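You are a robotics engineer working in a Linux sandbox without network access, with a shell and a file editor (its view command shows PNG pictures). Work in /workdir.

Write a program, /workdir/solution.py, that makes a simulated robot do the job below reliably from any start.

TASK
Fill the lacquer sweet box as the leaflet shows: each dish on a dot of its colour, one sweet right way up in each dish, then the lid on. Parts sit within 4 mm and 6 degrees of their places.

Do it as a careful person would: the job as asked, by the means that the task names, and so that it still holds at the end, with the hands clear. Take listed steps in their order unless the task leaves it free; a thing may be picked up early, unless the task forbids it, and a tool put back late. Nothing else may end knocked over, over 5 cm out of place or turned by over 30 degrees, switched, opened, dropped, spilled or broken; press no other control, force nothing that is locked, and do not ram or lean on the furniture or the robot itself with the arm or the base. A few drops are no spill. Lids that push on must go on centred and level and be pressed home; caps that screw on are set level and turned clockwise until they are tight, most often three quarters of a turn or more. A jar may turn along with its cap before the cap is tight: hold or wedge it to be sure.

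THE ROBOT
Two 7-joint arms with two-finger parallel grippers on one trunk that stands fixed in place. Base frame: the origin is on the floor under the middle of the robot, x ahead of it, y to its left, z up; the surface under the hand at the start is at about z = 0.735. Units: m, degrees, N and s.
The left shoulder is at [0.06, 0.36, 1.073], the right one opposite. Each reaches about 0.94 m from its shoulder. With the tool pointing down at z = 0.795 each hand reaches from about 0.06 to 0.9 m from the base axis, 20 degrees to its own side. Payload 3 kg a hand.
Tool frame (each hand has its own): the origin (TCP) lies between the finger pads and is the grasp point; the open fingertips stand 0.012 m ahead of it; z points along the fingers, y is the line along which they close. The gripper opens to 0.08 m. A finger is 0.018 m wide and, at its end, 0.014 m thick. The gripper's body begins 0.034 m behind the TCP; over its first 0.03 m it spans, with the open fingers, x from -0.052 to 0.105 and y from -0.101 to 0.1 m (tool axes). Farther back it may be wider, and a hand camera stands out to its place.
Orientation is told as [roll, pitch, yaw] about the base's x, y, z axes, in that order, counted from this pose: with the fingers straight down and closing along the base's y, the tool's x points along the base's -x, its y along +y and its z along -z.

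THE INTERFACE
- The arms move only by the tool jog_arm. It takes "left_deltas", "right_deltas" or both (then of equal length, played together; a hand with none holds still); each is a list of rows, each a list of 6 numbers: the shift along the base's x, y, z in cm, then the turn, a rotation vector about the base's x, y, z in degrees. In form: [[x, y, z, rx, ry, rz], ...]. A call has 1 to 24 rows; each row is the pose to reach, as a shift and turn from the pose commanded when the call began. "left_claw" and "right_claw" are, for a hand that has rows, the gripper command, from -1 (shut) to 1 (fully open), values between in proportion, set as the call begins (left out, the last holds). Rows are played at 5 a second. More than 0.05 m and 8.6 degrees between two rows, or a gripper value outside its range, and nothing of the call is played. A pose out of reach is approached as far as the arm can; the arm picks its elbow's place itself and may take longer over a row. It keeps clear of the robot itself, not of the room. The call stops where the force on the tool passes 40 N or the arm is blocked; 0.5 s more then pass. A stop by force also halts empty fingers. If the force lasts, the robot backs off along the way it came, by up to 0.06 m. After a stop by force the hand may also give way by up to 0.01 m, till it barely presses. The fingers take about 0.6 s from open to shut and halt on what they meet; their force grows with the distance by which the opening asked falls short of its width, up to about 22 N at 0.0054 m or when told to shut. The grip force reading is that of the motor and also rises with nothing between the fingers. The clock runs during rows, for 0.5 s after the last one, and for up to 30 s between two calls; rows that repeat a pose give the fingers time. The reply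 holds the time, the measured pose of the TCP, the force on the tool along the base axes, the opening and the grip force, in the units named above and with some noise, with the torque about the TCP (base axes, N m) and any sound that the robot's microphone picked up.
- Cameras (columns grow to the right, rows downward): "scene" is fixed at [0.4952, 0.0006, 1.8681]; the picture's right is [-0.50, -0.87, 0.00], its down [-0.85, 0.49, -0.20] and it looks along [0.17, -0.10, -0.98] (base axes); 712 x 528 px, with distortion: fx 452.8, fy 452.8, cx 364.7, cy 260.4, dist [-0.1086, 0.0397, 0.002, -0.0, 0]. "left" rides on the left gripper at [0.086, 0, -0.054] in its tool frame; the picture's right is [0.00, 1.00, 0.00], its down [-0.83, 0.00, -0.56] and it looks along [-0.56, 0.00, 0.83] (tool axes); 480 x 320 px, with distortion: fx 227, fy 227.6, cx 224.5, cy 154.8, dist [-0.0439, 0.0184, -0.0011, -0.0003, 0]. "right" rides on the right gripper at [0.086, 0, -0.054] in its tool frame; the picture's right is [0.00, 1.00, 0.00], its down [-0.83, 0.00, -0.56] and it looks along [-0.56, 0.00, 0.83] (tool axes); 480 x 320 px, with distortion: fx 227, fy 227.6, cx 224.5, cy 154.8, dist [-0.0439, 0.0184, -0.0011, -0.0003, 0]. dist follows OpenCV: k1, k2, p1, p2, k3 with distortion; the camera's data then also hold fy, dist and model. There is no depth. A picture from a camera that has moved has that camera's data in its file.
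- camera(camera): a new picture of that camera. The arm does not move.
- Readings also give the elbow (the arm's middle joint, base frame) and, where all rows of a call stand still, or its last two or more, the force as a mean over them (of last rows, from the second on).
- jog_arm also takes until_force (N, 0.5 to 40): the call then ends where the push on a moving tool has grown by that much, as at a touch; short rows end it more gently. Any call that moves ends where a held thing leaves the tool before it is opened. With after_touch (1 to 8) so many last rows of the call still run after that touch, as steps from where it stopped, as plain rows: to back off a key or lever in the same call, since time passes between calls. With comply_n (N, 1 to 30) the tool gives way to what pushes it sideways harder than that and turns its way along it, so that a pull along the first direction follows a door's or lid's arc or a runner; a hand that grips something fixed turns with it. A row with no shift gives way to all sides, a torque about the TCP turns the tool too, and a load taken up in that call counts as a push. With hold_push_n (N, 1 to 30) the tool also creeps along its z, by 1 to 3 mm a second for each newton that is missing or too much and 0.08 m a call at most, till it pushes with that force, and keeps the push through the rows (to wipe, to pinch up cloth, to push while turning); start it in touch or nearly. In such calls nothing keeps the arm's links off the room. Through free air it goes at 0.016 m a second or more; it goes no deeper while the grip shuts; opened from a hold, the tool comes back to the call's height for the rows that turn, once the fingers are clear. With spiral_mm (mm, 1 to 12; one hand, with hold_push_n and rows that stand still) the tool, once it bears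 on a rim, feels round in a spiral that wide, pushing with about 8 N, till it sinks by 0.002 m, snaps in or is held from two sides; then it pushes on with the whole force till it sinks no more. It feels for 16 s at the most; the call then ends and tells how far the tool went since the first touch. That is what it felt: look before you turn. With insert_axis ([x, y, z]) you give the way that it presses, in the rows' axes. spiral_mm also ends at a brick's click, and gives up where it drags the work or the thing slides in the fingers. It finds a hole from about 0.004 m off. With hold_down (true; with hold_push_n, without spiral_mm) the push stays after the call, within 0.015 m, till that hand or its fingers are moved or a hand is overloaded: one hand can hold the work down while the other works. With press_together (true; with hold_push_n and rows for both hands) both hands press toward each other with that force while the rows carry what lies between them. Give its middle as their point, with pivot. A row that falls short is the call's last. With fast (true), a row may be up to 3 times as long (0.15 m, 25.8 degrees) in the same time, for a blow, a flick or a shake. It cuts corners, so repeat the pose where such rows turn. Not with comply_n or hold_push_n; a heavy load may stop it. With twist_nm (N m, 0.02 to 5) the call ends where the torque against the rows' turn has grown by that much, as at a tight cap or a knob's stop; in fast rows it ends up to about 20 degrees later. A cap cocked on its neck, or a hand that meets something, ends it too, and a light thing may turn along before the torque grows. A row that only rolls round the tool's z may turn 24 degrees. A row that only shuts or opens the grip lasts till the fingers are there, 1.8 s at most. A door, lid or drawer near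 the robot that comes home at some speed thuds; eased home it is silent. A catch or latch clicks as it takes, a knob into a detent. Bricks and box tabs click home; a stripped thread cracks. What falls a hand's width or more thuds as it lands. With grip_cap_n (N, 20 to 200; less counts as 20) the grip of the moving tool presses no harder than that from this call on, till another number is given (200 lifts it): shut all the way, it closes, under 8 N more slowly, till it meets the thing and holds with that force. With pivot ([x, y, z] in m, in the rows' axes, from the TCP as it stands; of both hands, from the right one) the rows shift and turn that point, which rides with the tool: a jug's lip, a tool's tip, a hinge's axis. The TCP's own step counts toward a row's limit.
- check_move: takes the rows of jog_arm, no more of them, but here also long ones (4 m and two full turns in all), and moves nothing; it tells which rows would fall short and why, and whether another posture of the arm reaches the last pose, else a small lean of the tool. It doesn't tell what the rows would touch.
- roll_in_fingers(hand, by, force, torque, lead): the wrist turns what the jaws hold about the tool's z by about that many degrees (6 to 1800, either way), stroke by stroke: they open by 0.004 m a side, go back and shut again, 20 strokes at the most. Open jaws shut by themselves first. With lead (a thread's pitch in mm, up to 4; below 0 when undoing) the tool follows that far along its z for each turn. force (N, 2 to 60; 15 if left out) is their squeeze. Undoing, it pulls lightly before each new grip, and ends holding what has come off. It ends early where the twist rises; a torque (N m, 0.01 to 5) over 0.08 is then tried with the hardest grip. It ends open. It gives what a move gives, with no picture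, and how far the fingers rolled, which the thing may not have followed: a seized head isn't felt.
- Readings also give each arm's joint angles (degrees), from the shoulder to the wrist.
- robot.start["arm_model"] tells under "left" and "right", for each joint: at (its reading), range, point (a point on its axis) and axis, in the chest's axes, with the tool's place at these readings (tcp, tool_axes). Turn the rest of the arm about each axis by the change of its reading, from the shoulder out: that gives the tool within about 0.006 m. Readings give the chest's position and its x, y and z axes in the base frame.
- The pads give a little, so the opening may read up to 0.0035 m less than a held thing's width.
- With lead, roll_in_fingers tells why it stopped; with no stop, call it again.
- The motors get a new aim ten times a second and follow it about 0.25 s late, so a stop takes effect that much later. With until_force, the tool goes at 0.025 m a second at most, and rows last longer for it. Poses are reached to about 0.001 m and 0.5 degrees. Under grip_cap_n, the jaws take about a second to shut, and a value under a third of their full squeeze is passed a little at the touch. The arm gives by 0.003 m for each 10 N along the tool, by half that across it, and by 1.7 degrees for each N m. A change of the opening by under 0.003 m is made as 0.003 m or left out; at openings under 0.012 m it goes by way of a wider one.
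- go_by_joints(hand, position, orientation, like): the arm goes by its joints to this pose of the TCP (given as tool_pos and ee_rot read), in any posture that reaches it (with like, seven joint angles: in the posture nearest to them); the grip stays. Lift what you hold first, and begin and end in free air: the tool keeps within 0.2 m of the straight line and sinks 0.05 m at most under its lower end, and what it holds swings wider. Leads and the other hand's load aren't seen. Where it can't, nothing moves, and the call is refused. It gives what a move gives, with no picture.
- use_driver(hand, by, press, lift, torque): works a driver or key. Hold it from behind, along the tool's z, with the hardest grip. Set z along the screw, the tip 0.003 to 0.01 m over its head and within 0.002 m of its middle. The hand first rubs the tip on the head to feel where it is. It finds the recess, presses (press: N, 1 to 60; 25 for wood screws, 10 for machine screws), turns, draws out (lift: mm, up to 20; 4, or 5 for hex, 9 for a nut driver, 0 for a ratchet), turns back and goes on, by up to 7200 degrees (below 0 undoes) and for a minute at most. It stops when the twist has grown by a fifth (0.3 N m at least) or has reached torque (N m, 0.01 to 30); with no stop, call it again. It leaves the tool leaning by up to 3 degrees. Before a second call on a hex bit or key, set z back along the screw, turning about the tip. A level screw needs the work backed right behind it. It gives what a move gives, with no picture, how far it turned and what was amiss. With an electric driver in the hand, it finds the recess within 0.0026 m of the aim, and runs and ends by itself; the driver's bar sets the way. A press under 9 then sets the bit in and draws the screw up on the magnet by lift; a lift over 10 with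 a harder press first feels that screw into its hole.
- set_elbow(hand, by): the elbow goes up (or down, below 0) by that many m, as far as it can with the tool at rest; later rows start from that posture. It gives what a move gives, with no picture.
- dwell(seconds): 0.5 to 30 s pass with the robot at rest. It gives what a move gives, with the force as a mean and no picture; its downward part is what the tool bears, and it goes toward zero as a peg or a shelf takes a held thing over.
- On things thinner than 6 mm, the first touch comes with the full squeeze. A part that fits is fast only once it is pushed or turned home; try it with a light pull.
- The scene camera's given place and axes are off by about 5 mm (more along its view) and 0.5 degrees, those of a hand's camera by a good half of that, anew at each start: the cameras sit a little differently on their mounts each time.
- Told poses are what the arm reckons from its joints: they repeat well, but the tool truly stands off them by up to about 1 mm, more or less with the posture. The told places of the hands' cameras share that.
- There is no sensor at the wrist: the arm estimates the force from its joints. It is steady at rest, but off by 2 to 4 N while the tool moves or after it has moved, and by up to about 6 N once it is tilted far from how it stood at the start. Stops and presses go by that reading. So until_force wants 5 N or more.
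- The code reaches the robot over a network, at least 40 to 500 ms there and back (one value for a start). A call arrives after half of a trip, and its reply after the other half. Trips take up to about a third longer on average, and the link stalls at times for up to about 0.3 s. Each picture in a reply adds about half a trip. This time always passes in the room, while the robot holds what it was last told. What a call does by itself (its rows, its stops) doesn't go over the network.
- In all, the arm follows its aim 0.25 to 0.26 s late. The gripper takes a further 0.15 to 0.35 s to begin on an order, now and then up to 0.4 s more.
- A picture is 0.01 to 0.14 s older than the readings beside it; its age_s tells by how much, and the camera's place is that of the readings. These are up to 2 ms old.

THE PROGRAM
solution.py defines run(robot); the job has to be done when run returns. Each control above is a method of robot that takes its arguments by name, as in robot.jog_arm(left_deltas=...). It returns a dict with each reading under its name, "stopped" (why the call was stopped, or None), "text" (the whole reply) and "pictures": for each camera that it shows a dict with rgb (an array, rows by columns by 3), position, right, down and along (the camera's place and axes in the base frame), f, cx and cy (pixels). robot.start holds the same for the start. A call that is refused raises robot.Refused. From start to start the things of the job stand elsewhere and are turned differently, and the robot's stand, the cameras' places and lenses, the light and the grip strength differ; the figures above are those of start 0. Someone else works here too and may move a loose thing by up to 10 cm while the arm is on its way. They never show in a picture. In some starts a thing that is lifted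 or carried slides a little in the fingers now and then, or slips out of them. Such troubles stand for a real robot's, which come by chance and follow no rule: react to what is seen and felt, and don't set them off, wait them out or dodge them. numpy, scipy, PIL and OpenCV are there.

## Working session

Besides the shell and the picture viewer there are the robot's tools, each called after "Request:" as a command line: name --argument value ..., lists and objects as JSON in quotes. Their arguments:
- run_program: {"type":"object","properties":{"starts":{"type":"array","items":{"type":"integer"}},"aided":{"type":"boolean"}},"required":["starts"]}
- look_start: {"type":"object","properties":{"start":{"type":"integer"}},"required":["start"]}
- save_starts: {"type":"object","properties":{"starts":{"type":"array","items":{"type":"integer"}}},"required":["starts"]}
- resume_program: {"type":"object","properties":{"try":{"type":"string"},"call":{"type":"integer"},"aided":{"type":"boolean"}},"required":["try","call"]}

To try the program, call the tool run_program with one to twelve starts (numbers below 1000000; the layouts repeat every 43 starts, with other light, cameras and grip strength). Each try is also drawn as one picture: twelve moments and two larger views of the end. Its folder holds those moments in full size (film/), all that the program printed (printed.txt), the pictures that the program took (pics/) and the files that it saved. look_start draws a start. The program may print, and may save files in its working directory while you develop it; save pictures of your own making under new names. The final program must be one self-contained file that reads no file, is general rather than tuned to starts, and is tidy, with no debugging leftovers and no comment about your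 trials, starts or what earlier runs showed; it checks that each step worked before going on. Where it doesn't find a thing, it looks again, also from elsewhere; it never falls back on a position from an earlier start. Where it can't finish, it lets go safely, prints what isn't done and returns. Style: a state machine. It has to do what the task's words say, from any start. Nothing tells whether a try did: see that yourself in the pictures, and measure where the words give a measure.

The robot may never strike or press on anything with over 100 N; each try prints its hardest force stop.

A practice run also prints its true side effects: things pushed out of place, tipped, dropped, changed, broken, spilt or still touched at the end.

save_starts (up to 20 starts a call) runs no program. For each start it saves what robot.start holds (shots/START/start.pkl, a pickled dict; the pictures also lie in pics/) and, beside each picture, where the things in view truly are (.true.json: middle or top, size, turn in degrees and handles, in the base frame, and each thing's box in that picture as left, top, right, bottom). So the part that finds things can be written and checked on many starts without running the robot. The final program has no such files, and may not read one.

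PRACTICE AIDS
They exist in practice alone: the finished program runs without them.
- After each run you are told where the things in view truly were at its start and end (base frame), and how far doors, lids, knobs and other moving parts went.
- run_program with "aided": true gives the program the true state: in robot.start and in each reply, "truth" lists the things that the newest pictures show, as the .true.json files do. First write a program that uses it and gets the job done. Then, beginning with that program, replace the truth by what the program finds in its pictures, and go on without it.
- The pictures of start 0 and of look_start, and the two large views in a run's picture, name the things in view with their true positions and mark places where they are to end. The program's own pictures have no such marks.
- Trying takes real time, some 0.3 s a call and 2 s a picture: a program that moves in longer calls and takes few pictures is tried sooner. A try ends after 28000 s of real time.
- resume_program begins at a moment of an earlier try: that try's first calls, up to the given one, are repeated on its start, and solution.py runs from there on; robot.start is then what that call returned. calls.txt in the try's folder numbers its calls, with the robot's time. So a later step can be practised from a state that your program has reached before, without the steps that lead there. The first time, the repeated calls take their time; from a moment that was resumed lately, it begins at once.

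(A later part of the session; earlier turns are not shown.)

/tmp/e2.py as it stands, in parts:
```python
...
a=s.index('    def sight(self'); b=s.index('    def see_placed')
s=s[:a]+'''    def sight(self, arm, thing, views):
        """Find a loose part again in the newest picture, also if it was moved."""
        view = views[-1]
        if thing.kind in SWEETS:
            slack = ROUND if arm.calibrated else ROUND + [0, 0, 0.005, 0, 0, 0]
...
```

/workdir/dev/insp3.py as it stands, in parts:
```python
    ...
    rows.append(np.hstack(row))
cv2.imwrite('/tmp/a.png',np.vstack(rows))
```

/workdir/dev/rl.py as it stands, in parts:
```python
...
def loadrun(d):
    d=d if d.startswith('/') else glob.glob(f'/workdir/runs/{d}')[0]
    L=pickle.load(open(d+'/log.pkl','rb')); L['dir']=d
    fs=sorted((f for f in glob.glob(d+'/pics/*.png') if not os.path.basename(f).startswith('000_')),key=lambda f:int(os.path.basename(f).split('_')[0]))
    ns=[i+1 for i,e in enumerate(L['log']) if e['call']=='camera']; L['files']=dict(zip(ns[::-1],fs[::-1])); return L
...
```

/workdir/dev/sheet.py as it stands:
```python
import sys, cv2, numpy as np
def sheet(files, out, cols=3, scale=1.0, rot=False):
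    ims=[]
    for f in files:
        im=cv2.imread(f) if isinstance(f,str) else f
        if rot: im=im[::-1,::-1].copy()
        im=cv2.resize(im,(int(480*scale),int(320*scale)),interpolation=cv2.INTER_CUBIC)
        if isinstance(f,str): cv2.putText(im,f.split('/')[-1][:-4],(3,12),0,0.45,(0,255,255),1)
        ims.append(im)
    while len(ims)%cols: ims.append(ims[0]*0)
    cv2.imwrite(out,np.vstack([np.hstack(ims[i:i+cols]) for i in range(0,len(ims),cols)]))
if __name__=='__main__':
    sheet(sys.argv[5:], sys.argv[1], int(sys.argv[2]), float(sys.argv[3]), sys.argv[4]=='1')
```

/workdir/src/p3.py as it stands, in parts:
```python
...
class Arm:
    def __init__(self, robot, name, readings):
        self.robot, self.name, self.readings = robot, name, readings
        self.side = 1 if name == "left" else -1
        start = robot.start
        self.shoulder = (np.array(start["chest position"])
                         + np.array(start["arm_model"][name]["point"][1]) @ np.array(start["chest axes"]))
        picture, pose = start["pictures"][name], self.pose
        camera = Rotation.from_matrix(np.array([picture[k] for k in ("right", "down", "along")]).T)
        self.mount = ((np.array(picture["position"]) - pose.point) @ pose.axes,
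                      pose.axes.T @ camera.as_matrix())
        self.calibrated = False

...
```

Request:
run_program --starts '[4301,4302,4304,4305,4306,4307,4308,4309,4310,4311,4312,4313]'

```text
start 4301: the program ran to its end; ended at 824 s after 433 calls; force stops 0; side effects: none; picture: runs/037_start4301/film.png
truly, at the start (base frame, m): pink fan dish middle [0.756, 0.242, 0.761], turned -90.0 degrees; mooncake middle [0.522, -0.324, 0.759], turned -90.0 degrees; green fan dish middle [0.756, 0.054, 0.761], turned -12.0 degrees; white pastry middle [0.456, -0.273, 0.754], turned 85.0 degrees; pink fan dish middle [0.651, 0.1, 0.761], turned -90.0 degrees; mooncake middle [0.531, -0.591, 0.755], turned -178.0 degrees; green fan dish middle [0.651, 0.242, 0.761], turned -90.0 degrees; white pastry middle [0.483, -0.108, 0.759], turned 132.0 degrees; pink fan dish middle [0.552, 0.301, 0.761], turned -113.0 degrees; mooncake middle [0.459, -0.183, 0.755], turned 113.0 degrees; green fan dish middle [0.553, 0.121, 0.761], turned -87.0 degrees; white pastry middle [0.451, -0.442, 0.753], turned -104.0 degrees; yellow six-sided dish middle [0.518, -0.025, 0.761], turned -90.0 degrees; dried persimmon middle [0.522, -0.251, 0.757], turned -90.0 degrees; lacquer lid middle [0.692, -0.435, 0.768], turned -90.0 degrees; sweet box board middle [0.64, -0.13, 0.741], turned -90.0 degrees
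truly, at the end (base frame, m): green fan dish middle [0.762, -0.129, 0.767], turned 90.0 degrees; lacquer lid middle [0.699, -0.13, 0.803], turned -90.0 degrees; nine-dot tile middle [0.398, 0.56, 0.74], turned 0.0 degrees; seven-dot tile middle [0.428, 0.56, 0.74], turned 0.0 degrees; eight-dot tile middle [0.367, 0.56, 0.74], turned 0.0 degrees; six-dot tile middle [0.458, 0.56, 0.74], turned -1.0 degrees; five-dot tile middle [0.489, 0.56, 0.74], turned 0.0 degrees; one-bamboo tile middle [0.519, 0.56, 0.74], turned 0.0 degrees; four-dot tile middle [0.55, 0.56, 0.74], turned -1.0 degrees; four-bamboo tile middle [0.58, 0.56, 0.74], turned -1.0 degrees; three-dot tile middle [0.611, 0.56, 0.74], turned 1.0 degrees; nine-dot tile middle [0.26, 0.667, 0.74], turned -90.0 degrees; nine-bamboo tile middle [0.642, 0.56, 0.74], turned 0.0 degrees; one-dot tile middle [0.672, 0.56, 0.74], turned 1.0 degrees; six-dot tile middle [0.703, 0.56, 0.74], turned 1.0 degrees; two-bamboo tile middle [0.59, 0.732, 0.732], turned 7.0 degrees
setback: the yellow part lies otherwise than thought
setback: the pastry part is not in the fingers

start 4302: the program ran to its end; ended at 560 s after 348 calls; force stops 0; side effects: none; picture: runs/037_start4302/film.png
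truly, at the start (base frame, m): pink fan dish middle [0.756, 0.092, 0.761], turned -90.0 degrees; mooncake middle [0.453, -0.525, 0.754], turned 126.0 degrees; green fan dish middle [0.75, -0.08, 0.761], turned -79.0 degrees; white pastry middle [0.543, -0.26, 0.759], turned 169.0 degrees; pink fan dish middle [0.651, -0.05, 0.761], turned -90.0 degrees; mooncake middle [0.473, -0.688, 0.759], turned -84.0 degrees; green fan dish middle [0.651, 0.092, 0.761], turned -90.0 degrees; white pastry middle [0.522, -0.547, 0.759], turned -90.0 degrees; pink fan dish middle [0.546, 0.092, 0.761], turned -90.0 degrees; mooncake middle [0.549, -0.323, 0.759], turned 172.0 degrees; green fan dish middle [0.53, -0.053, 0.761], turned 135.0 degrees; white pastry middle [0.599, -0.761, 0.747], turned -171.0 degrees; yellow six-sided dish middle [0.518, -0.175, 0.761], turned -90.0 degrees; dried persimmon middle [0.482, -0.446, 0.757], turned 55.0 degrees; lacquer lid middle [0.692, -0.585, 0.768], turned -90.0 degrees; sweet box board middle [0.64, -0.28, 0.741], turned -90.0 degrees
truly, at the end (base frame, m): pink fan dish middle [0.729, -0.337, 0.767], turned 30.0 degrees; green fan dish middle [0.665, -0.336, 0.767], turned -30.0 degrees; green fan dish middle [0.666, -0.224, 0.767], turned -150.0 degrees; green fan dish middle [0.762, -0.28, 0.767], turned 89.0 degrees; lacquer lid middle [0.699, -0.281, 0.803], turned -90.0 degrees; nine-dot tile middle [0.398, 0.41, 0.74], turned 0.0 degrees; seven-dot tile middle [0.428, 0.41, 0.74], turned 0.0 degrees; eight-dot tile middle [0.367, 0.41, 0.74], turned 0.0 degrees; six-dot tile middle [0.458, 0.41, 0.74], turned -1.0 degrees; five-dot tile middle [0.489, 0.41, 0.74], turned 0.0 degrees; nine-dot tile middle [0.26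, 0.517, 0.74], turned -90.0 degrees; one-bamboo tile middle [0.52, 0.41, 0.74], turned 0.0 degrees; four-dot tile middle [0.55, 0.41, 0.74], turned -1.0 degrees; four-bamboo tile middle [0.58, 0.41, 0.74], turned -1.0 degrees; two-bamboo tile middle [0.59, 0.581, 0.732], turned 7.0 degrees; three-dot tile middle [0.611, 0.41, 0.74], turned 1.0 degrees
setback: the pink part is not where it was

start 4304: the program ran to its end; ended at 701 s after 386 calls; force stops 0; side effects: none; picture: runs/037_start4304/film.png
truly, at the start (base frame, m): pink fan dish middle [0.856, 0.142, 0.761], turned -90.0 degrees; mooncake middle [0.64, -0.434, 0.759], turned -117.0 degrees; green fan dish middle [0.856, 0.0, 0.761], turned -90.0 degrees; white pastry middle [0.622, -0.205, 0.759], turned -90.0 degrees; pink fan dish middle [0.751, 0.0, 0.761], turned -90.0 degrees; mooncake middle [0.628, -0.611, 0.759], turned -15.0 degrees; green fan dish middle [0.751, 0.142, 0.761], turned -90.0 degrees; white pastry middle [0.623, -0.51, 0.759], turned -45.0 degrees; pink fan dish middle [0.633, 0.142, 0.761], turned -157.0 degrees; mooncake middle [0.579, -0.281, 0.759], turned -145.0 degrees; green fan dish middle [0.646, 0.0, 0.761], turned -90.0 degrees; white pastry middle [0.554, -0.605, 0.753], turned -114.0 degrees; yellow six-sided dish middle [0.618, -0.125, 0.761], turned -90.0 degrees; dried persimmon middle [0.648, -0.362, 0.757], turned 179.0 degrees; lacquer lid middle [0.792, -0.535, 0.768], turned -90.0 degrees; sweet box board middle [0.74, -0.23, 0.741], turned -90.0 degrees
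truly, at the end (base frame, m): green fan dish middle [0.862, -0.23, 0.767], turned 90.0 degrees; lacquer lid middle [0.798, -0.231, 0.803], turned -90.0 degrees; eight-dot tile middle [0.467, 0.46, 0.74], turned 0.0 degrees; nine-dot tile middle [0.36, 0.567, 0.74], turned -90.0 degrees; nine-dot tile middle [0.498, 0.46, 0.74], turned 0.0 degrees; seven-dot tile middle [0.528, 0.46, 0.74], turned 0.0 degrees; six-dot tile middle [0.558, 0.46, 0.74], turned -1.0 degrees; five-dot tile middle [0.589, 0.46, 0.74], turned 0.0 degrees; one-bamboo tile middle [0.62, 0.46, 0.74], turned 0.0 degrees; four-dot tile middle [0.65, 0.46, 0.74], turned -1.0 degrees; four-bamboo tile middle [0.68, 0.46, 0.74], turned -1.0 degrees; three-dot tile middle [0.711, 0.46, 0.74], turned 1.0 degrees; nine-bamboo tile middle [0.511, 0.787, 0.732], turned -100.0 degrees; two-bamboo tile middle [0.69, 0.631, 0.732], turned 7.0 degrees; nine-bamboo tile middle [0.742, 0.46, 0.74], turned 0.0 degrees; four-dot tile middle [0.729, 0.612, 0.732], turned 7.0 degrees

start 4305: the program ran to its end; ended at 732 s after 403 calls; force stops 0; side effects: none; picture: runs/037_start4305/film.png
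truly, at the start (base frame, m): pink fan dish middle [0.856, 0.192, 0.761], turned -90.0 degrees; mooncake middle [0.563, -0.39, 0.757], turned 91.0 degrees; green fan dish middle [0.856, 0.05, 0.761], turned -90.0 degrees; white pastry middle [0.622, -0.155, 0.759], turned -90.0 degrees; pink fan dish middle [0.751, 0.05, 0.761], turned -90.0 degrees; mooncake middle [0.584, -0.625, 0.759], turned 59.0 degrees; green fan dish middle [0.751, 0.192, 0.761], turned -90.0 degrees; white pastry middle [0.634, -0.371, 0.759], turned 80.0 degrees; pink fan dish middle [0.648, 0.24, 0.761], turned 79.0 degrees; mooncake middle [0.559, -0.222, 0.755], turned 107.0 degrees; green fan dish middle [0.646, 0.05, 0.761], turned -90.0 degrees; white pastry middle [0.573, -0.518, 0.759], turned 145.0 degrees; yellow six-sided dish middle [0.618, -0.075, 0.761], turned -90.0 degrees; dried persimmon middle [0.622, -0.301, 0.757], turned -90.0 degrees; lacquer lid middle [0.792, -0.485, 0.768], turned -90.0 degrees; sweet box board middle [0.74, -0.18, 0.741], turned -90.0 degrees
truly, at the end (base frame, m): pink fan dish middle [0.83, -0.124, 0.767], turned 150.0 degrees; mooncake middle [0.729, -0.18, 0.769], turned 49.0 degrees; green fan dish middle [0.765, -0.236, 0.767], turned -30.0 degrees; white pastry middle [0.622, -0.155, 0.759], turned -90.0 degrees; pink fan dish middle [0.733, -0.181, 0.767], turned -90.0 degrees; mooncake middle [0.585, -0.66, 0.756], turned 1.0 degrees; green fan dish middle [0.863, -0.18, 0.767], turned 90.0 degrees; white pastry middle [0.634, -0.371, 0.759], turned 80.0 degrees; pink fan dish middle [0.83, -0.236, 0.767], turned 30.0 degrees; mooncake middle [0.832, -0.239, 0.769], turned 155.0 degrees; green fan dish middle [0.765, -0.124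, 0.767], turned -150.0 degrees; white pastry middle [0.573, -0.518, 0.759], turned 145.0 degrees; yellow six-sided dish middle [0.798, -0.18, 0.767], turned -90.0 degrees; dried persimmon middle [0.622, -0.301, 0.757], turned -90.0 degrees; lacquer lid middle [0.792, -0.485, 0.768], turned -90.0 degrees; eight-dot tile middle [0.467, 0.51, 0.74], turned 0.0 degrees
setback: the mooncake part is not in the fingers
setback: no mooncake part is in sight
setback: no mooncake part is in sight
setback: no mooncake part is in sight
setback: the mooncake part is not where it was
not done: 1 x mooncake
not done: 3 x pastry
not done: 1 x persimmon
not done: 1 x lid

start 4306: the program ran to its end; ended at 782 s after 413 calls; force stops 0; side effects: none; picture: runs/037_start4306/film.png
truly, at the start (base frame, m): pink fan dish middle [0.806, 0.192, 0.761], turned -90.0 degrees; mooncake middle [0.507, -0.431, 0.754], turned -101.0 degrees; green fan dish middle [0.806, 0.05, 0.761], turned -90.0 degrees; white pastry middle [0.508, -0.221, 0.754], turned -165.0 degrees; pink fan dish middle [0.701, 0.05, 0.761], turned -90.0 degrees; mooncake middle [0.531, -0.521, 0.759], turned -159.0 degrees; green fan dish middle [0.701, 0.192, 0.761], turned -90.0 degrees; white pastry middle [0.572, -0.447, 0.759], turned -90.0 degrees; pink fan dish middle [0.598, 0.262, 0.761], turned -73.0 degrees; mooncake middle [0.505, -0.336, 0.754], turned 94.0 degrees; green fan dish middle [0.596, 0.05, 0.761], turned -90.0 degrees; white pastry middle [0.507, -0.658, 0.747], turned -137.0 degrees; yellow six-sided dish middle [0.568, -0.075, 0.761], turned -90.0 degrees; dried persimmon middle [0.589, -0.173, 0.757], turned 134.0 degrees; lacquer lid middle [0.742,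 -0.485, 0.768], turned -90.0 degrees; sweet box board middle [0.69, -0.18, 0.741], turned -90.0 degrees
truly, at the end (base frame, m): green fan dish middle [0.812, -0.183, 0.767], turned 90.0 degrees; lacquer lid middle [0.748, -0.183, 0.803], turned -91.0 degrees; eight-dot tile middle [0.417, 0.51, 0.74], turned 0.0 degrees; nine-dot tile middle [0.448, 0.51, 0.74], turned 0.0 degrees; seven-dot tile middle [0.478, 0.51, 0.74], turned 0.0 degrees; six-dot tile middle [0.508, 0.51, 0.74], turned -1.0 degrees; five-dot tile middle [0.539, 0.51, 0.74], turned 0.0 degrees; nine-dot tile middle [0.31, 0.617, 0.74], turned -90.0 degrees; one-bamboo tile middle [0.569, 0.51, 0.74], turned 0.0 degrees; four-dot tile middle [0.6, 0.51, 0.74], turned -1.0 degrees; four-bamboo tile middle [0.63, 0.51, 0.74], turned -1.0 degrees; three-dot tile middle [0.661, 0.51, 0.74], turned 1.0 degrees; nine-bamboo tile middle [0.692, 0.51, 0.74], turned 0.0 degrees; two-bamboo tile middle [0.64, 0.682, 0.732], turned 7.0 degrees; one-dot tile middle [0.722, 0.51, 0.74], turned 1.0 degrees; four-dot tile middle [0.679, 0.662, 0.732], turned 7.0 degrees
setback: the pastry part lies otherwise than thought

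start 4307: the program ran to its end; ended at 749 s after 443 calls; force stops 0; side effects: none; picture: runs/037_start4307/film.png
truly, at the start (base frame, m): pink fan dish middle [0.756, 0.192, 0.761], turned -90.0 degrees; mooncake middle [0.536, -0.327, 0.759], turned -172.0 degrees; green fan dish middle [0.756, 0.05, 0.761], turned -90.0 degrees; white pastry middle [0.455, -0.304, 0.754], turned -82.0 degrees; pink fan dish middle [0.651, 0.05, 0.761], turned -90.0 degrees; mooncake middle [0.495, -0.616, 0.759], turned 116.0 degrees; green fan dish middle [0.651, 0.192, 0.761], turned -90.0 degrees; white pastry middle [0.522, -0.447, 0.759], turned -90.0 degrees; pink fan dish middle [0.546, 0.192, 0.761], turned -90.0 degrees; mooncake middle [0.462, -0.384, 0.756], turned 121.0 degrees; green fan dish middle [0.546, 0.05, 0.761], turned -90.0 degrees; white pastry middle [0.522, -0.52, 0.759], turned -90.0 degrees; yellow six-sided dish middle [0.518, -0.075, 0.761], turned -90.0 degrees; dried persimmon middle [0.482, -0.148, 0.757], turned -10.0 degrees; lacquer lid middle [0.692, -0.485, 0.768], turned -90.0 degrees; sweet box board middle [0.64, -0.18, 0.741], turned -90.0 degrees
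truly, at the end (base frame, m): pink fan dish middle [0.73, -0.236, 0.767], turned 30.0 degrees; green fan dish middle [0.763, -0.179, 0.767], turned 90.0 degrees; green fan dish middle [0.666, -0.236, 0.767], turned -31.0 degrees; green fan dish middle [0.666, -0.124, 0.767], turned -150.0 degrees; lacquer lid middle [0.698, -0.18, 0.803], turned -90.0 degrees; one-dot tile middle [0.672, 0.51, 0.74], turned 1.0 degrees; six-dot tile middle [0.703, 0.51, 0.74], turned 1.0 degrees; six-dot tile middle [0.733, 0.51, 0.74], turned 1.0 degrees
setback: the pastry part is not in the fingers
setback: the pastry part left the fingers

start 4308: the program ran to its end; ended at 694 s after 412 calls; force stops 0; side effects: none; picture: runs/037_start4308/film.png
truly, at the start (base frame, m): pink fan dish middle [0.823, 0.152, 0.761], turned -88.0 degrees; mooncake middle [0.592, -0.436, 0.759], turned -13.0 degrees; green fan dish middle [0.806, 0.0, 0.761], turned -90.0 degrees; white pastry middle [0.588, -0.209, 0.759], turned -104.0 degrees; pink fan dish middle [0.7, -0.018, 0.761], turned 72.0 degrees; mooncake middle [0.512, -0.693, 0.754], turned -21.0 degrees; green fan dish middle [0.701, 0.142, 0.761], turned -90.0 degrees; white pastry middle [0.527, -0.507, 0.759], turned -81.0 degrees; pink fan dish middle [0.597, 0.157, 0.761], turned -105.0 degrees; mooncake middle [0.525, -0.44, 0.759], turned 157.0 degrees; green fan dish middle [0.596, 0.0, 0.761], turned -90.0 degrees; white pastry middle [0.522, -0.592, 0.759], turned -24.0 degrees; yellow six-sided dish middle [0.568, -0.125, 0.761], turned -90.0 degrees; dried persimmon middle [0.507, -0.039, 0.752], turned -52.0 degrees; lacquer lid middle [0.742, -0.535, 0.768], turned -90.0 degrees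; sweet box board middle [0.69, -0.23, 0.741], turned -90.0 degrees
truly, at the end (base frame, m): pink fan dish middle [0.78, -0.174, 0.767], turned 150.0 degrees; green fan dish middle [0.813, -0.23, 0.767], turned 90.0 degrees; green fan dish middle [0.716, -0.287, 0.767], turned -30.0 degrees; green fan dish middle [0.716, -0.175, 0.767], turned -150.0 degrees; dried persimmon middle [0.748, -0.231, 0.767], turned -94.0 degrees; lacquer lid middle [0.748, -0.231, 0.803], turned -90.0 degrees
setback: the pink part is not in the fingers
setback: the persimmon part lies otherwise than thought

start 4309: the program ran to its end; ended at 627 s after 373 calls; force stops 0; side effects: none; picture: runs/037_start4309/film.png
truly, at the start (base frame, m): pink fan dish middle [0.806, 0.142, 0.761], turned -90.0 degrees; mooncake middle [0.507, -0.314, 0.754], turned -158.0 degrees; green fan dish middle [0.806, 0.0, 0.761], turned -90.0 degrees; white pastry middle [0.597, -0.217, 0.759], turned 101.0 degrees; pink fan dish middle [0.701, 0.0, 0.761], turned -90.0 degrees; mooncake middle [0.575, -0.688, 0.756], turned 4.0 degrees; green fan dish middle [0.701, 0.142, 0.761], turned -90.0 degrees; white pastry middle [0.572, -0.497, 0.759], turned -90.0 degrees; pink fan dish middle [0.585, 0.157, 0.761], turned -59.0 degrees; mooncake middle [0.566, -0.422, 0.759], turned -30.0 degrees; green fan dish middle [0.596, 0.0, 0.761], turned -90.0 degrees; white pastry middle [0.548, -0.616, 0.759], turned 161.0 degrees; yellow six-sided dish middle [0.568, -0.125, 0.761], turned -90.0 degrees; dried persimmon middle [0.577, -0.312, 0.757], turned 172.0 degrees; lacquer lid middle [0.742, -0.535, 0.768], turned -90.0 degrees; sweet box board middle [0.69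, -0.23, 0.741], turned -90.0 degrees
truly, at the end (base frame, m): pink fan dish middle [0.78, -0.286, 0.767], turned 30.0 degrees; green fan dish middle [0.812, -0.23, 0.767], turned 90.0 degrees; green fan dish middle [0.716, -0.287, 0.767], turned -30.0 degrees; lacquer lid middle [0.747, -0.23, 0.803], turned -90.0 degrees; one-bamboo tile middle [0.569, 0.46, 0.74], turned 0.0 degrees; four-dot tile middle [0.6, 0.46, 0.74], turned -1.0 degrees; four-bamboo tile middle [0.63, 0.46, 0.74], turned -1.0 degrees; three-dot tile middle [0.661, 0.46, 0.74], turned 1.0 degrees; two-bamboo tile middle [0.64, 0.632, 0.732], turned 7.0 degrees; nine-bamboo tile middle [0.692, 0.46, 0.74], turned 0.0 degrees; nine-bamboo tile middle [0.461, 0.787, 0.732], turned -100.0 degrees; four-dot tile middle [0.679, 0.612, 0.732], turned 7.0 degrees; one-dot tile middle [0.722, 0.46, 0.74], turned 1.0 degrees; six-dot tile middle [0.753, 0.46, 0.74], turned 1.0 degrees; east seat drawer middle [0.6, 0.473, 0.595], slid to -0.0 (shut 0.0, open 0.115)
truly, parts that move: east seat drawer slides from 0 (shut) to 115 (open) mm: -0 at the start, -0 to -0 on the way, -0 at the end

start 4310: the program ran to its end; ended at 865 s after 477 calls; force stops 0; side effects: none; picture: runs/037_start4310/film.png
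truly, at the start (base frame, m): pink fan dish middle [0.856, 0.242, 0.761], turned -90.0 degrees; mooncake middle [0.553, -0.21, 0.754], turned -135.0 degrees; green fan dish middle [0.856, 0.1, 0.761], turned -90.0 degrees; white pastry middle [0.622, -0.105, 0.759], turned -90.0 degrees; pink fan dish middle [0.751, 0.1, 0.761], turned -90.0 degrees; mooncake middle [0.559, -0.566, 0.755], turned 70.0 degrees; green fan dish middle [0.751, 0.242, 0.761], turned -90.0 degrees; white pastry middle [0.573, -0.354, 0.759], turned -10.0 degrees; pink fan dish middle [0.646, 0.242, 0.761], turned -90.0 degrees; mooncake middle [0.644, -0.182, 0.759], turned 165.0 degrees; green fan dish middle [0.646, 0.1, 0.761], turned -90.0 degrees; white pastry middle [0.556, -0.478, 0.754], turned 141.0 degrees; yellow six-sided dish middle [0.643, -0.019, 0.761], turned -1.0 degrees; dried persimmon middle [0.559, -0.001, 0.752], turned -176.0 degrees; lacquer lid middle [0.792, -0.435, 0.768], turned -90.0 degrees; sweet box board middle [0.74, -0.13, 0.741], turned -90.0 degrees
truly, at the end (base frame, m): pink fan dish middle [0.83, -0.186, 0.767], turned 30.0 degrees; mooncake middle [0.831, -0.189, 0.769], turned -92.0 degrees; green fan dish middle [0.765, -0.186, 0.767], turned -31.0 degrees; white pastry middle [0.622, -0.105, 0.759], turned -90.0 degrees; pink fan dish middle [0.733, -0.13, 0.767], turned -91.0 degrees; mooncake middle [0.832, -0.071, 0.769], turned 29.0 degrees; green fan dish middle [0.863, -0.131, 0.767], turned 90.0 degrees; white pastry middle [0.573, -0.354, 0.759], turned -10.0 degrees; pink fan dish middle [0.831, -0.074, 0.767], turned 150.0 degrees; mooncake middle [0.733, -0.125, 0.778], turned 88.0 degrees; green fan dish middle [0.766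, -0.074, 0.767], turned -150.0 degrees; white pastry middle [0.556, -0.478, 0.754], turned 141.0 degrees; yellow six-sided dish middle [0.798, -0.13, 0.767], turned 30.0 degrees; dried persimmon middle [0.559, -0.001, 0.752], turned -176.0 degrees; lacquer lid middle [0.792, -0.435, 0.768], turned -90.0 degrees; one-bamboo tile middle [0.62, 0.56, 0.74], turned 0.0 degrees
setback: the sweet and the box don't show together
setback: the persimmon part lies otherwise than thought
setback: no mooncake part is in sight
setback: the sweet does not go down
setback: the sweet does not go down
setback: not in place: [('mooncake', 4)]
not done: 1 x mooncake
not done: 3 x pastry
not done: 1 x persimmon
not done: 1 x lid

start 4311: the program ran to its end; ended at 662 s after 385 calls; force stops 0; side effects: none; picture: runs/037_start4311/film.png
truly, at the start (base frame, m): pink fan dish middle [0.806, 0.242, 0.761], turned -90.0 degrees; mooncake middle [0.505, -0.313, 0.754], turned 73.0 degrees; green fan dish middle [0.806, 0.1, 0.761], turned -90.0 degrees; white pastry middle [0.572, -0.105, 0.759], turned -90.0 degrees; pink fan dish middle [0.701, 0.1, 0.761], turned -90.0 degrees; mooncake middle [0.578, -0.493, 0.759], turned 148.0 degrees; green fan dish middle [0.701, 0.242, 0.761], turned -90.0 degrees; white pastry middle [0.572, -0.397, 0.759], turned -90.0 degrees; pink fan dish middle [0.577, 0.276, 0.761], turned -167.0 degrees; mooncake middle [0.531, -0.182, 0.759], turned -41.0 degrees; green fan dish middle [0.596, 0.1, 0.761], turned -90.0 degrees; white pastry middle [0.528, -0.619, 0.747], turned 72.0 degrees; yellow six-sided dish middle [0.568, -0.025, 0.761], turned -90.0 degrees; dried persimmon middle [0.572, -0.251, 0.757],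 turned -90.0 degrees; lacquer lid middle [0.742, -0.435, 0.768], turned -90.0 degrees; sweet box board middle [0.69, -0.13, 0.741], turned -90.0 degrees
truly, at the end (base frame, m): green fan dish middle [0.813, -0.131, 0.767], turned 90.0 degrees; lacquer lid middle [0.749, -0.132, 0.803], turned -91.0 degrees; one-bamboo tile middle [0.57, 0.56, 0.74], turned 0.0 degrees; four-dot tile middle [0.6, 0.56, 0.74], turned -1.0 degrees; four-bamboo tile middle [0.63, 0.56, 0.74], turned -1.0 degrees; three-dot tile middle [0.661, 0.56, 0.74], turned 1.0 degrees; nine-bamboo tile middle [0.692, 0.56, 0.74], turned 0.0 degrees; one-dot tile middle [0.722, 0.56, 0.74], turned 1.0 degrees; six-dot tile middle [0.753, 0.56, 0.74], turned 1.0 degrees
setback: the pink part lies otherwise than thought

start 4312: the program ran to its end; ended at 985 s after 547 calls; force stops 0; side effects: none; picture: runs/037_start4312/film.png
truly, at the start (base frame, m): pink fan dish middle [0.856, 0.242, 0.761], turned -90.0 degrees; mooncake middle [0.6, -0.299, 0.759], turned -1.0 degrees; green fan dish middle [0.856, 0.1, 0.761], turned -90.0 degrees; white pastry middle [0.559, 0.148, 0.755], turned 112.0 degrees; pink fan dish middle [0.751, 0.1, 0.761], turned -90.0 degrees; mooncake middle [0.58, -0.593, 0.754], turned 35.0 degrees; green fan dish middle [0.751, 0.242, 0.761], turned -90.0 degrees; white pastry middle [0.552, -0.392, 0.753], turned 94.0 degrees; pink fan dish middle [0.629, 0.278, 0.761], turned 157.0 degrees; mooncake middle [0.631, -0.141, 0.759], turned 145.0 degrees; green fan dish middle [0.646, 0.1, 0.761], turned -90.0 degrees; white pastry middle [0.622, -0.47, 0.759], turned -90.0 degrees; yellow six-sided dish middle [0.618, -0.025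, 0.761], turned -90.0 degrees; dried persimmon middle [0.553, -0.186, 0.751], turned 178.0 degrees; lacquer lid middle [0.792, -0.435, 0.768], turned -90.0 degrees; sweet box board middle [0.74, -0.13, 0.741], turned -90.0 degrees
truly, at the end (base frame, m): white pastry middle [0.865, -0.131, 0.769], turned -94.0 degrees; green fan dish middle [0.862, -0.131, 0.767], turned 90.0 degrees; lacquer lid middle [0.798, -0.131, 0.803], turned -91.0 degrees; eight-dot tile middle [0.467, 0.56, 0.74], turned 0.0 degrees; nine-dot tile middle [0.498, 0.56, 0.74], turned 0.0 degrees; seven-dot tile middle [0.528, 0.56, 0.74], turned 0.0 degrees; six-dot tile middle [0.558, 0.56, 0.74], turned -1.0 degrees; nine-dot tile middle [0.36, 0.667, 0.74], turned -90.0 degrees; five-dot tile middle [0.589, 0.56, 0.74], turned 0.0 degrees; one-bamboo tile middle [0.62, 0.56, 0.74], turned 0.0 degrees; four-dot tile middle [0.65, 0.56, 0.74], turned -1.0 degrees; four-bamboo tile middle [0.68, 0.56, 0.74], turned -1.0 degrees; three-dot tile middle [0.711, 0.56, 0.74], turned 1.0 degrees; nine-bamboo tile middle [0.742, 0.56, 0.74], turned 0.0 degrees
setback: the green part is not where it was
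setback: the pastry part is not in the fingers
setback: the pastry part lies otherwise than thought
setback: the pastry part is not in the fingers

start 4313: the program ran to its end; ended at 801 s after 445 calls; force stops 0; side effects: none; picture: runs/037_start4313/film.png
truly, at the start (base frame, m): pink fan dish middle [0.756, 0.242, 0.761], turned -90.0 degrees; mooncake middle [0.456, -0.367, 0.754], turned -113.0 degrees; green fan dish middle [0.756, 0.1, 0.761], turned -90.0 degrees; white pastry middle [0.515, -0.114, 0.759], turned 87.0 degrees; pink fan dish middle [0.651, 0.1, 0.761], turned -90.0 degrees; mooncake middle [0.457, -0.589, 0.754], turned 173.0 degrees; green fan dish middle [0.651, 0.242, 0.761], turned -90.0 degrees; white pastry middle [0.522, -0.397, 0.759], turned -90.0 degrees; pink fan dish middle [0.546, 0.242, 0.761], turned -90.0 degrees; mooncake middle [0.497, -0.187, 0.759], turned 121.0 degrees; green fan dish middle [0.546, 0.1, 0.761], turned -90.0 degrees; white pastry middle [0.493, -0.478, 0.759], turned 140.0 degrees; yellow six-sided dish middle [0.518, -0.025, 0.761], turned -90.0 degrees; dried persimmon middle [0.487, -0.261, 0.757], turned -164.0 degrees; lacquer lid middle [0.692, -0.435, 0.768], turned -90.0 degrees; sweet box board middle [0.64, -0.13, 0.741], turned -90.0 degrees
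truly, at the end (base frame, m): green fan dish middle [0.761, -0.131, 0.767], turned 90.0 degrees; lacquer lid middle [0.696, -0.13, 0.803], turned -89.0 degrees; nine-dot tile middle [0.398, 0.56, 0.74], turned 0.0 degrees; seven-dot tile middle [0.428, 0.56, 0.74], turned 0.0 degrees; eight-dot tile middle [0.367, 0.56, 0.74], turned 0.0 degrees; six-dot tile middle [0.458, 0.56, 0.74], turned -1.0 degrees; five-dot tile middle [0.489, 0.56, 0.74], turned 0.0 degrees; one-bamboo tile middle [0.52, 0.56, 0.74], turned 0.0 degrees; four-dot tile middle [0.55, 0.56, 0.74], turned -1.0 degrees; four-bamboo tile middle [0.58, 0.56, 0.74], turned -1.0 degrees; three-dot tile middle [0.611, 0.56, 0.74], turned 1.0 degrees; nine-dot tile middle [0.26, 0.667, 0.74], turned -90.0 degrees; nine-bamboo tile middle [0.642, 0.56, 0.74], turned 0.0 degrees; one-dot tile middle [0.672, 0.56, 0.74], turned 1.0 degrees; six-dot tile middle [0.703, 0.56, 0.74], turned 1.0 degrees; two-bamboo tile middle [0.59, 0.731, 0.732], turned 7.0 degrees
setback: the pastry part is not in the fingers
setback: the sweet and the box don't show together
```

```bash
cd /workdir/runs; ls 037_start4305 037_start4305/pics | head -150 | tr '\n' ' '; echo; tail -130 037_start4305/calls.txt | cut -c1-150 | head -60
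```

```text
037_start4305: calls.txt film film.png pics printed.txt solution.py  037_start4305/pics: 000_left.json 000_left.png 000_right.json 000_right.png 000_scene.json 000_scene.png 004_right.json 004_right.png 006_right.json 006_right.png 009_right.json 009_right.png 011_right.json 011_right.png 014_right.json 014_right.png 019_right.json 019_right.png 021_right.json 021_right.png 024_right.json 024_right.png 026_right.json 026_right.png 028_right.json 028_right.png 031_right.json 031_right.png 033_right.json 033_right.png 035_right.json 035_right.png 038_right.json 038_right.png 041_right.json 041_right.png 043_right.json 043_right.png 050_right.json 050_right.png 061_right.json 061_right.png 063_right.json 063_right.png 066_right.json 066_right.png 073_right.json 073_right.png 083_right.json 083_right.png 087_left.json 087_left.png 089_left.json 089_left.png 105_right.json 105_right.png 107_right.json 107_right.png 115_right.json 115_right.png 124_right.json 124_right.png 129_left.json 129_left.png 131_left.json 131_left.png 146_right.json 146_right.png 148_right.json 148_right.png 155_right.json 155_right.png 164_right.json 164_right.png 166_right.json 166_right.png 168_right.json 168_right.png 175_right.json 175_right.png 184_right.json 184_right.png 189_left.json 189_left.png 192_left.json 192_left.png 208_right.json 208_right.png 210_right.json 210_right.png 217_right.json 217_right.png 227_right.json 227_right.png 231_left.json 231_left.png 233_left.json 233_left.png 247_right.json 247_right.png 249_right.json 249_right.png 257_right.json 257_right.png 266_right.json 266_right.png 269_right.json 269_right.png 271_right.json 271_right.png 277_right.json 277_right.png 278_right.json 278_right.png 284_right.json 284_right.png 287_right.json 287_right.png 289_right.json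 289_right.png 291_right.json 291_right.png 293_right.json 293_right.png 295_right.json 295_right.png 297_right.json 297_right.png 299_right.json 299_right.png 301_right.json 301_right.png 304_right.json 304_right.png 306_right.json 306_right.png 317_right.json 317_right.png 319_right.json 319_right.png 326_right.json 
274 503.5 s jog_arm
275 505.1 s jog_arm
276 509.0 s jog_arm
277 509.2 s camera
278 510.5 s jog_arm
279 510.6 s camera
280 511.9 s jog_arm
281 514.1 s jog_arm
282 516.3 s jog_arm
283 518.0 s jog_arm
284 520.0 s jog_arm
285 520.1 s camera
286 521.2 s jog_arm
287 523.1 s jog_arm
288 524.5 s jog_arm
289 526.3 s jog_arm
290 527.7 s jog_arm
291 531.8 s jog_arm
292 531.9 s camera
293 533.0 s jog_arm
294 533.1 s camera
295 536.5 s jog_arm
296 536.6 s camera
297 537.9 s jog_arm
298 538.0 s camera
299 539.3 s jog_arm
300 541.5 s jog_arm
301 543.7 s jog_arm
302 545.3 s jog_arm
303 546.7 s jog_arm
304 547.9 s jog_arm
305 550.1 s jog_arm
306 552.0 s jog_arm
307 553.5 s jog_arm
308 556.7 s jog_arm
309 556.8 s camera
310 558.0 s jog_arm
311 558.1 s camera
312 559.5 s jog_arm
313 561.7 s jog_arm
314 563.9 s jog_arm
315 565.5 s jog_arm
316 568.1 s jog_arm
317 568.2 s camera
318 569.3 s jog_arm
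319 571.1 s jog_arm
320 572.5 s jog_arm
321 574.3 s jog_arm
322 575.7 s jog_arm
323 577.4 s jog_arm
324 577.5 s camera
325 578.7 s jog_arm
326 578.8 s camera
327 581.9 s jog_arm
328 582.0 s camera
329 584.2 s jog_arm
330 584.3 s camera
331 586.7 s jog_arm
332 586.8 s camera
333 589.1 s jog_arm
```

View /workdir/runs/037_start4305/film.png

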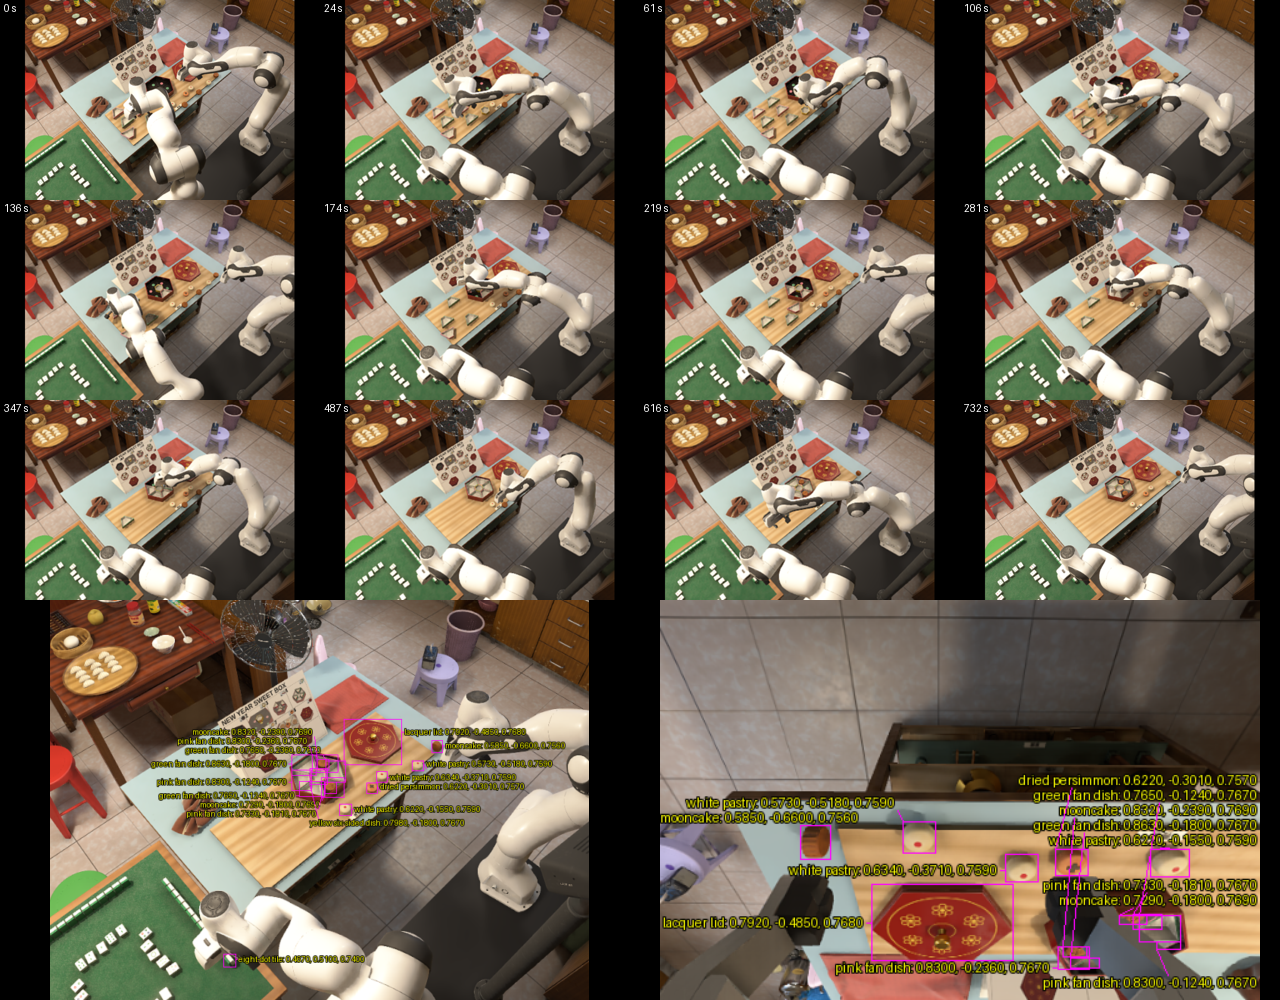

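View /workdir/runs/037_start4310/film.png

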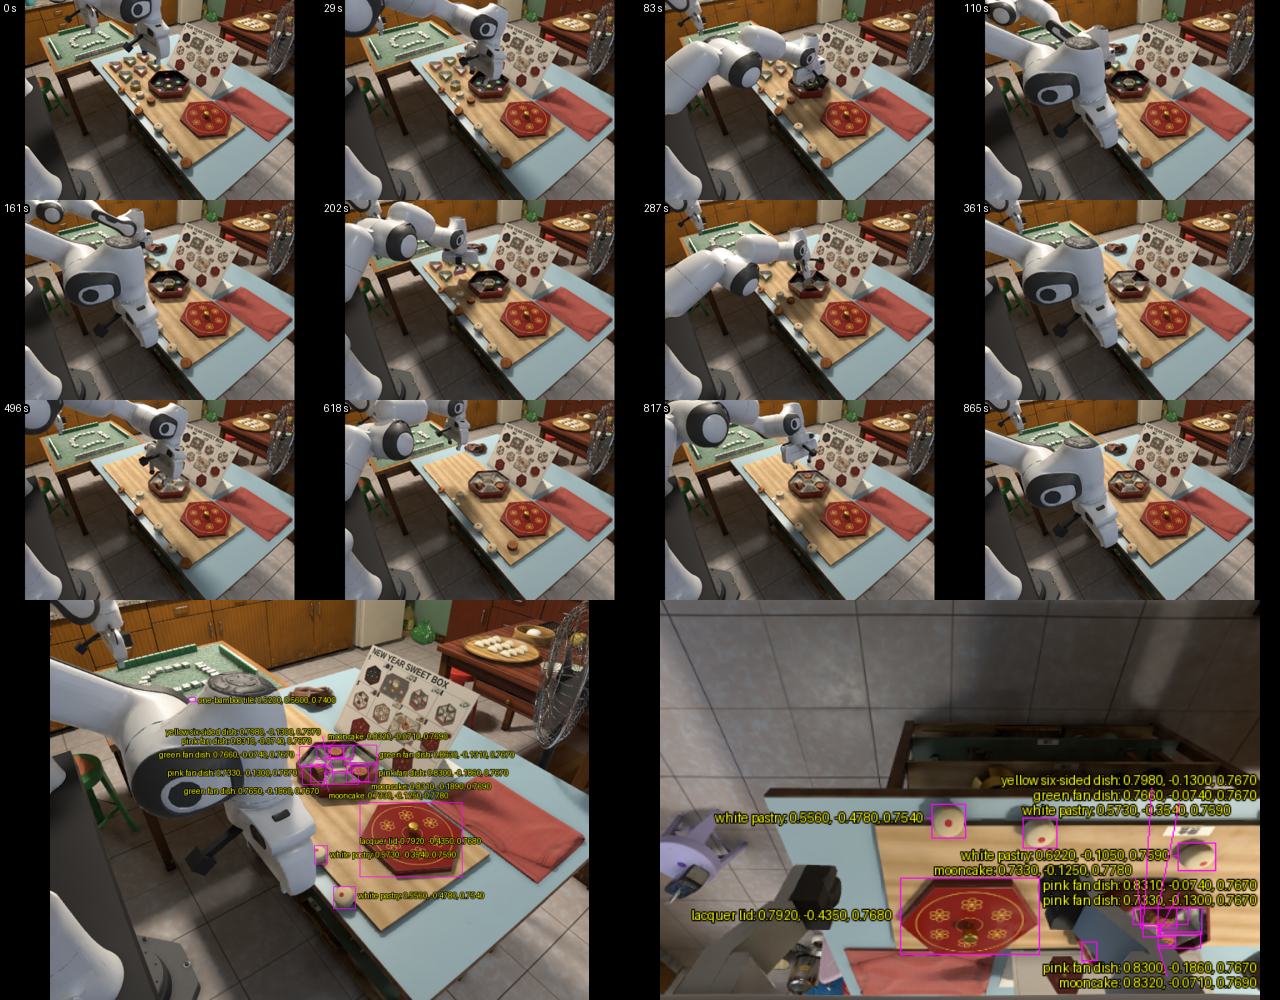

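```bash
cd /workdir/dev; cat > pf.py <<'EOF'
import sys,glob,os,json,cv2,numpy as np
from sheet import sheet
# pf.py cols scale run first last  (picture files by order)
cols=int(sys.argv[1]); k=float(sys.argv[2]); d=glob.glob('/workdir/runs/'+sys.argv[3])[0]
fs=sorted((f for f in glob.glob(d+'/pics/*.png') if not os.path.basename(f).startswith('000_')),key=lambda f:int(os.path.basename(f).split('_')[0]))
ns=[int(l.split()[0]) for l in open(d+'/calls.txt') if 'camera' in l and l.split()[0].isdigit()]
m=dict(zip(ns[::-1],fs[::-1]))
if len(sys.argv)==4:
    for n in ns:
        j=json.load(open(m[n][:-4]+'.json')); print(n,os.path.basename(m[n])[:-4][-5:],np.round(j['position'],2).tolist(),end=' | ')
    sys.exit()
ims=[]
for n in map(int,sys.argv[4].split(',')):
    im=cv2.resize(cv2.imread(m[n]),None,fx=k,fy=k,interpolation=cv2.INTER_CUBIC); cv2.putText(im,str(n),(3,18),0,0.7,(0,255,255),2); ims.append(im)
while len(ims)%cols: ims.append(ims[0]*0)
cv2.imwrite('/tmp/a.png',np.vstack([np.hstack(ims[i:i+cols]) for i in range(0,len(ims),cols)]))
EOF
python pf.py 3 1 037_start4310 | tr '|' '\n' | awk '$1>300' | tr '\n' '|'; echo; python pf.py 3 1 037_start4305 | tr '|' '\n' | awk '$1>290' | tr '\n' '|'
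```

```text
 302 right [0.63, -0.31, 0.86] | 308 right [0.85, -0.27, 0.89] | 315 right [0.7, -0.14, 1.01] | 317 right [0.7, -0.14, 1.01] | 319 right [0.48, -0.6, 0.9] | 321 right [0.48, -0.6, 0.85] | 332 right [0.55, -0.48, 0.91] | 334 right [0.56, -0.48, 0.86] | 337 right [0.51, 0.17, 1.05] | 339 right [0.57, -0.01, 1.05] | 341 right [0.57, -0.28, 1.05] | 343 right [0.57, -0.55, 1.05] | 345 right [0.69, -0.49, 1.04] | 347 right [0.69, -0.15, 1.04] | 349 right [0.62, 0.05, 1.04] | 351 right [0.59, 0.15, 1.02] | 353 right [0.7, -0.14, 1.01] | 355 right [0.63, -0.61, 0.91] | 357 right [0.63, -0.61, 0.86] | 363 right [0.65, -0.15, 0.89] | 373 right [0.48, 0.2, 1.05] | 375 right [0.54, 0.03, 1.05] | 377 right [0.54, -0.24, 1.05] | 379 right [0.54, -0.51, 1.05] | 381 right [0.66, -0.45, 1.04] | 383 right [0.66, -0.11, 1.04] | 385 right [0.59, 0.08, 1.04] | 387 right [0.56, 0.18, 1.02] | 389 right [0.7, -0.14, 1.01] | 391 right [0.63, -0.61, 0.91] | 393 right [0.63, -0.61, 0.86] | 399 right [0.8, -0.18, 0.89] | 409 right [0.52, 0.16, 1.05] | 411 right [0.54, -0.05, 1.05] | 413 right [0.54, -0.32, 1.05] | 415 right [0.54, -0.59, 1.05] | 417 right [0.66, -0.53, 1.04] | 419 right [0.66, -0.2, 1.04] | 421 right [0.63, 0.03, 1.04] | 423 right [0.61, 0.14, 1.01] | 425 right [0.69, -0.14, 1.01] | 427 right [0.63, -0.61, 0.9] | 429 right [0.63, -0.62, 0.84] | 435 right [0.77, -0.14, 0.87] | 442 right [0.7, -0.14, 1.01] | 446 right [0.74, -0.2, 1.0] | 450 right [0.76, -0.07, 1.01] | 455 right [0.83, -0.19, 1.01] | 459 right [0.53, 0.15, 1.05] | 461 right [0.61, -0.01, 1.05] | 463 right [0.61, -0.28, 1.05] | 465 right [0.62, -0.55, 1.05] | 467 right [0.72, -0.49, 1.04] | 469 right [0.7, -0.16, 1.04] | 471 right [0.63, 0.02, 1.04] | 473 right [0.61, 0.13, 1.02] | 475 right [0.69, -0.14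, 1.0] |
 292 right [0.71, -0.18, 1.01] | 294 right [0.71, -0.19, 1.01] | 296 right [0.48, -0.39, 0.9] | 298 right [0.48, -0.39, 0.85] | 309 right [0.6, -0.53, 0.91] | 311 right [0.61, -0.53, 0.86] | 317 right [0.65, -0.2, 0.89] | 324 right [0.71, -0.18, 1.01] | 326 right [0.71, -0.19, 1.01] | 328 right [0.53, 0.15, 1.05] | 330 right [0.57, -0.06, 1.05] | 332 right [0.57, -0.33, 1.05] | 334 right [0.57, -0.6, 1.05] | 336 right [0.68, -0.54, 1.04] | 338 right [0.68, -0.2, 1.04] | 340 right [0.64, 0.01, 1.04] | 342 right [0.62, 0.12, 1.02] | 344 right [0.71, -0.19, 1.01] | 346 right [0.5, 0.18, 1.05] | 348 right [0.54, -0.02, 1.05] | 350 right [0.54, -0.29, 1.05] | 352 right [0.54, -0.56, 1.05] | 354 right [0.66, -0.5, 1.04] | 356 right [0.66, -0.16, 1.04] | 358 right [0.61, 0.05, 1.04] | 360 right [0.59, 0.16, 1.02] | 362 right [0.71, -0.19, 1.01] | 364 right [0.54, 0.13, 1.05] | 366 right [0.54, -0.1, 1.05] | 368 right [0.54, -0.37, 1.05] | 370 right [0.54, -0.64, 1.05] | 372 right [0.66, -0.58, 1.04] | 374 right [0.66, -0.24, 1.04] | 376 right [0.65, -0.01, 1.04] | 378 right [0.63, 0.11, 1.02] | 380 right [0.71, -0.19, 1.01] | 382 right [0.54, -0.75, 0.89] | 385 right [0.55, 0.12, 1.05] | 387 right [0.62, -0.06, 1.05] | 389 right [0.61, -0.33, 1.05] | 391 right [0.61, -0.6, 1.05] | 393 right [0.71, -0.53, 1.04] | 395 right [0.71, -0.2, 1.04] | 397 right [0.65, -0.01, 1.04] | 399 right [0.63, 0.1, 1.02] | 401 right [0.71, -0.18, 1.0] |
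```

```bash
cd /workdir/dev; python pf.py 3 1 037_start4310 319,321,332,334,355,357,363,391,393,399,427,429,435,442,446; sed -n '320,336p;356,372p;392,408p;428,442p' ../runs/037_start4310/calls.txt | tr '\n' '|'
```

```text
320 577.4 s jog_arm|321 577.5 s camera|322 578.8 s jog_arm|323 581.0 s jog_arm|324 583.8 s jog_arm|325 585.4 s jog_arm|326 586.8 s jog_arm|327 588.0 s jog_arm|328 590.2 s jog_arm|329 592.0 s jog_arm|330 593.6 s jog_arm|331 596.6 s jog_arm|332 596.7 s camera|333 598.0 s jog_arm|334 598.1 s camera|335 599.4 s jog_arm|336 603.8 s jog_arm|356 642.5 s jog_arm|357 642.6 s camera|358 643.8 s jog_arm|359 646.0 s jog_arm|360 648.4 s jog_arm|361 650.0 s jog_arm|362 653.2 s jog_arm|363 653.3 s camera|364 654.4 s jog_arm|365 655.8 s jog_arm|366 656.8 s jog_arm|367 659.9 s jog_arm|368 661.1 s jog_arm|369 663.3 s jog_arm|370 664.9 s jog_arm|371 666.5 s jog_arm|372 671.1 s jog_arm|392 709.9 s jog_arm|393 710.0 s camera|394 711.3 s jog_arm|395 713.5 s jog_arm|396 715.9 s jog_arm|397 717.5 s jog_arm|398 720.5 s jog_arm|399 720.5 s camera|400 721.7 s jog_arm|401 722.9 s jog_arm|402 723.9 s jog_arm|403 727.1 s jog_arm|404 728.3 s jog_arm|405 730.5 s jog_arm|406 732.3 s jog_arm|407 733.9 s jog_arm|408 738.5 s jog_arm|428 777.0 s jog_arm|429 777.1 s camera|430 778.4 s jog_arm|431 780.6 s jog_arm|432 783.4 s jog_arm|433 785.0 s jog_arm|434 788.4 s jog_arm|435 788.5 s camera|436 789.7 s jog_arm|437 791.5 s jog_arm|438 792.9 s jog_arm|439 794.7 s jog_arm|440 796.1 s jog_arm|441 798.8 s jog_arm|442 798.9 s camera|
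```

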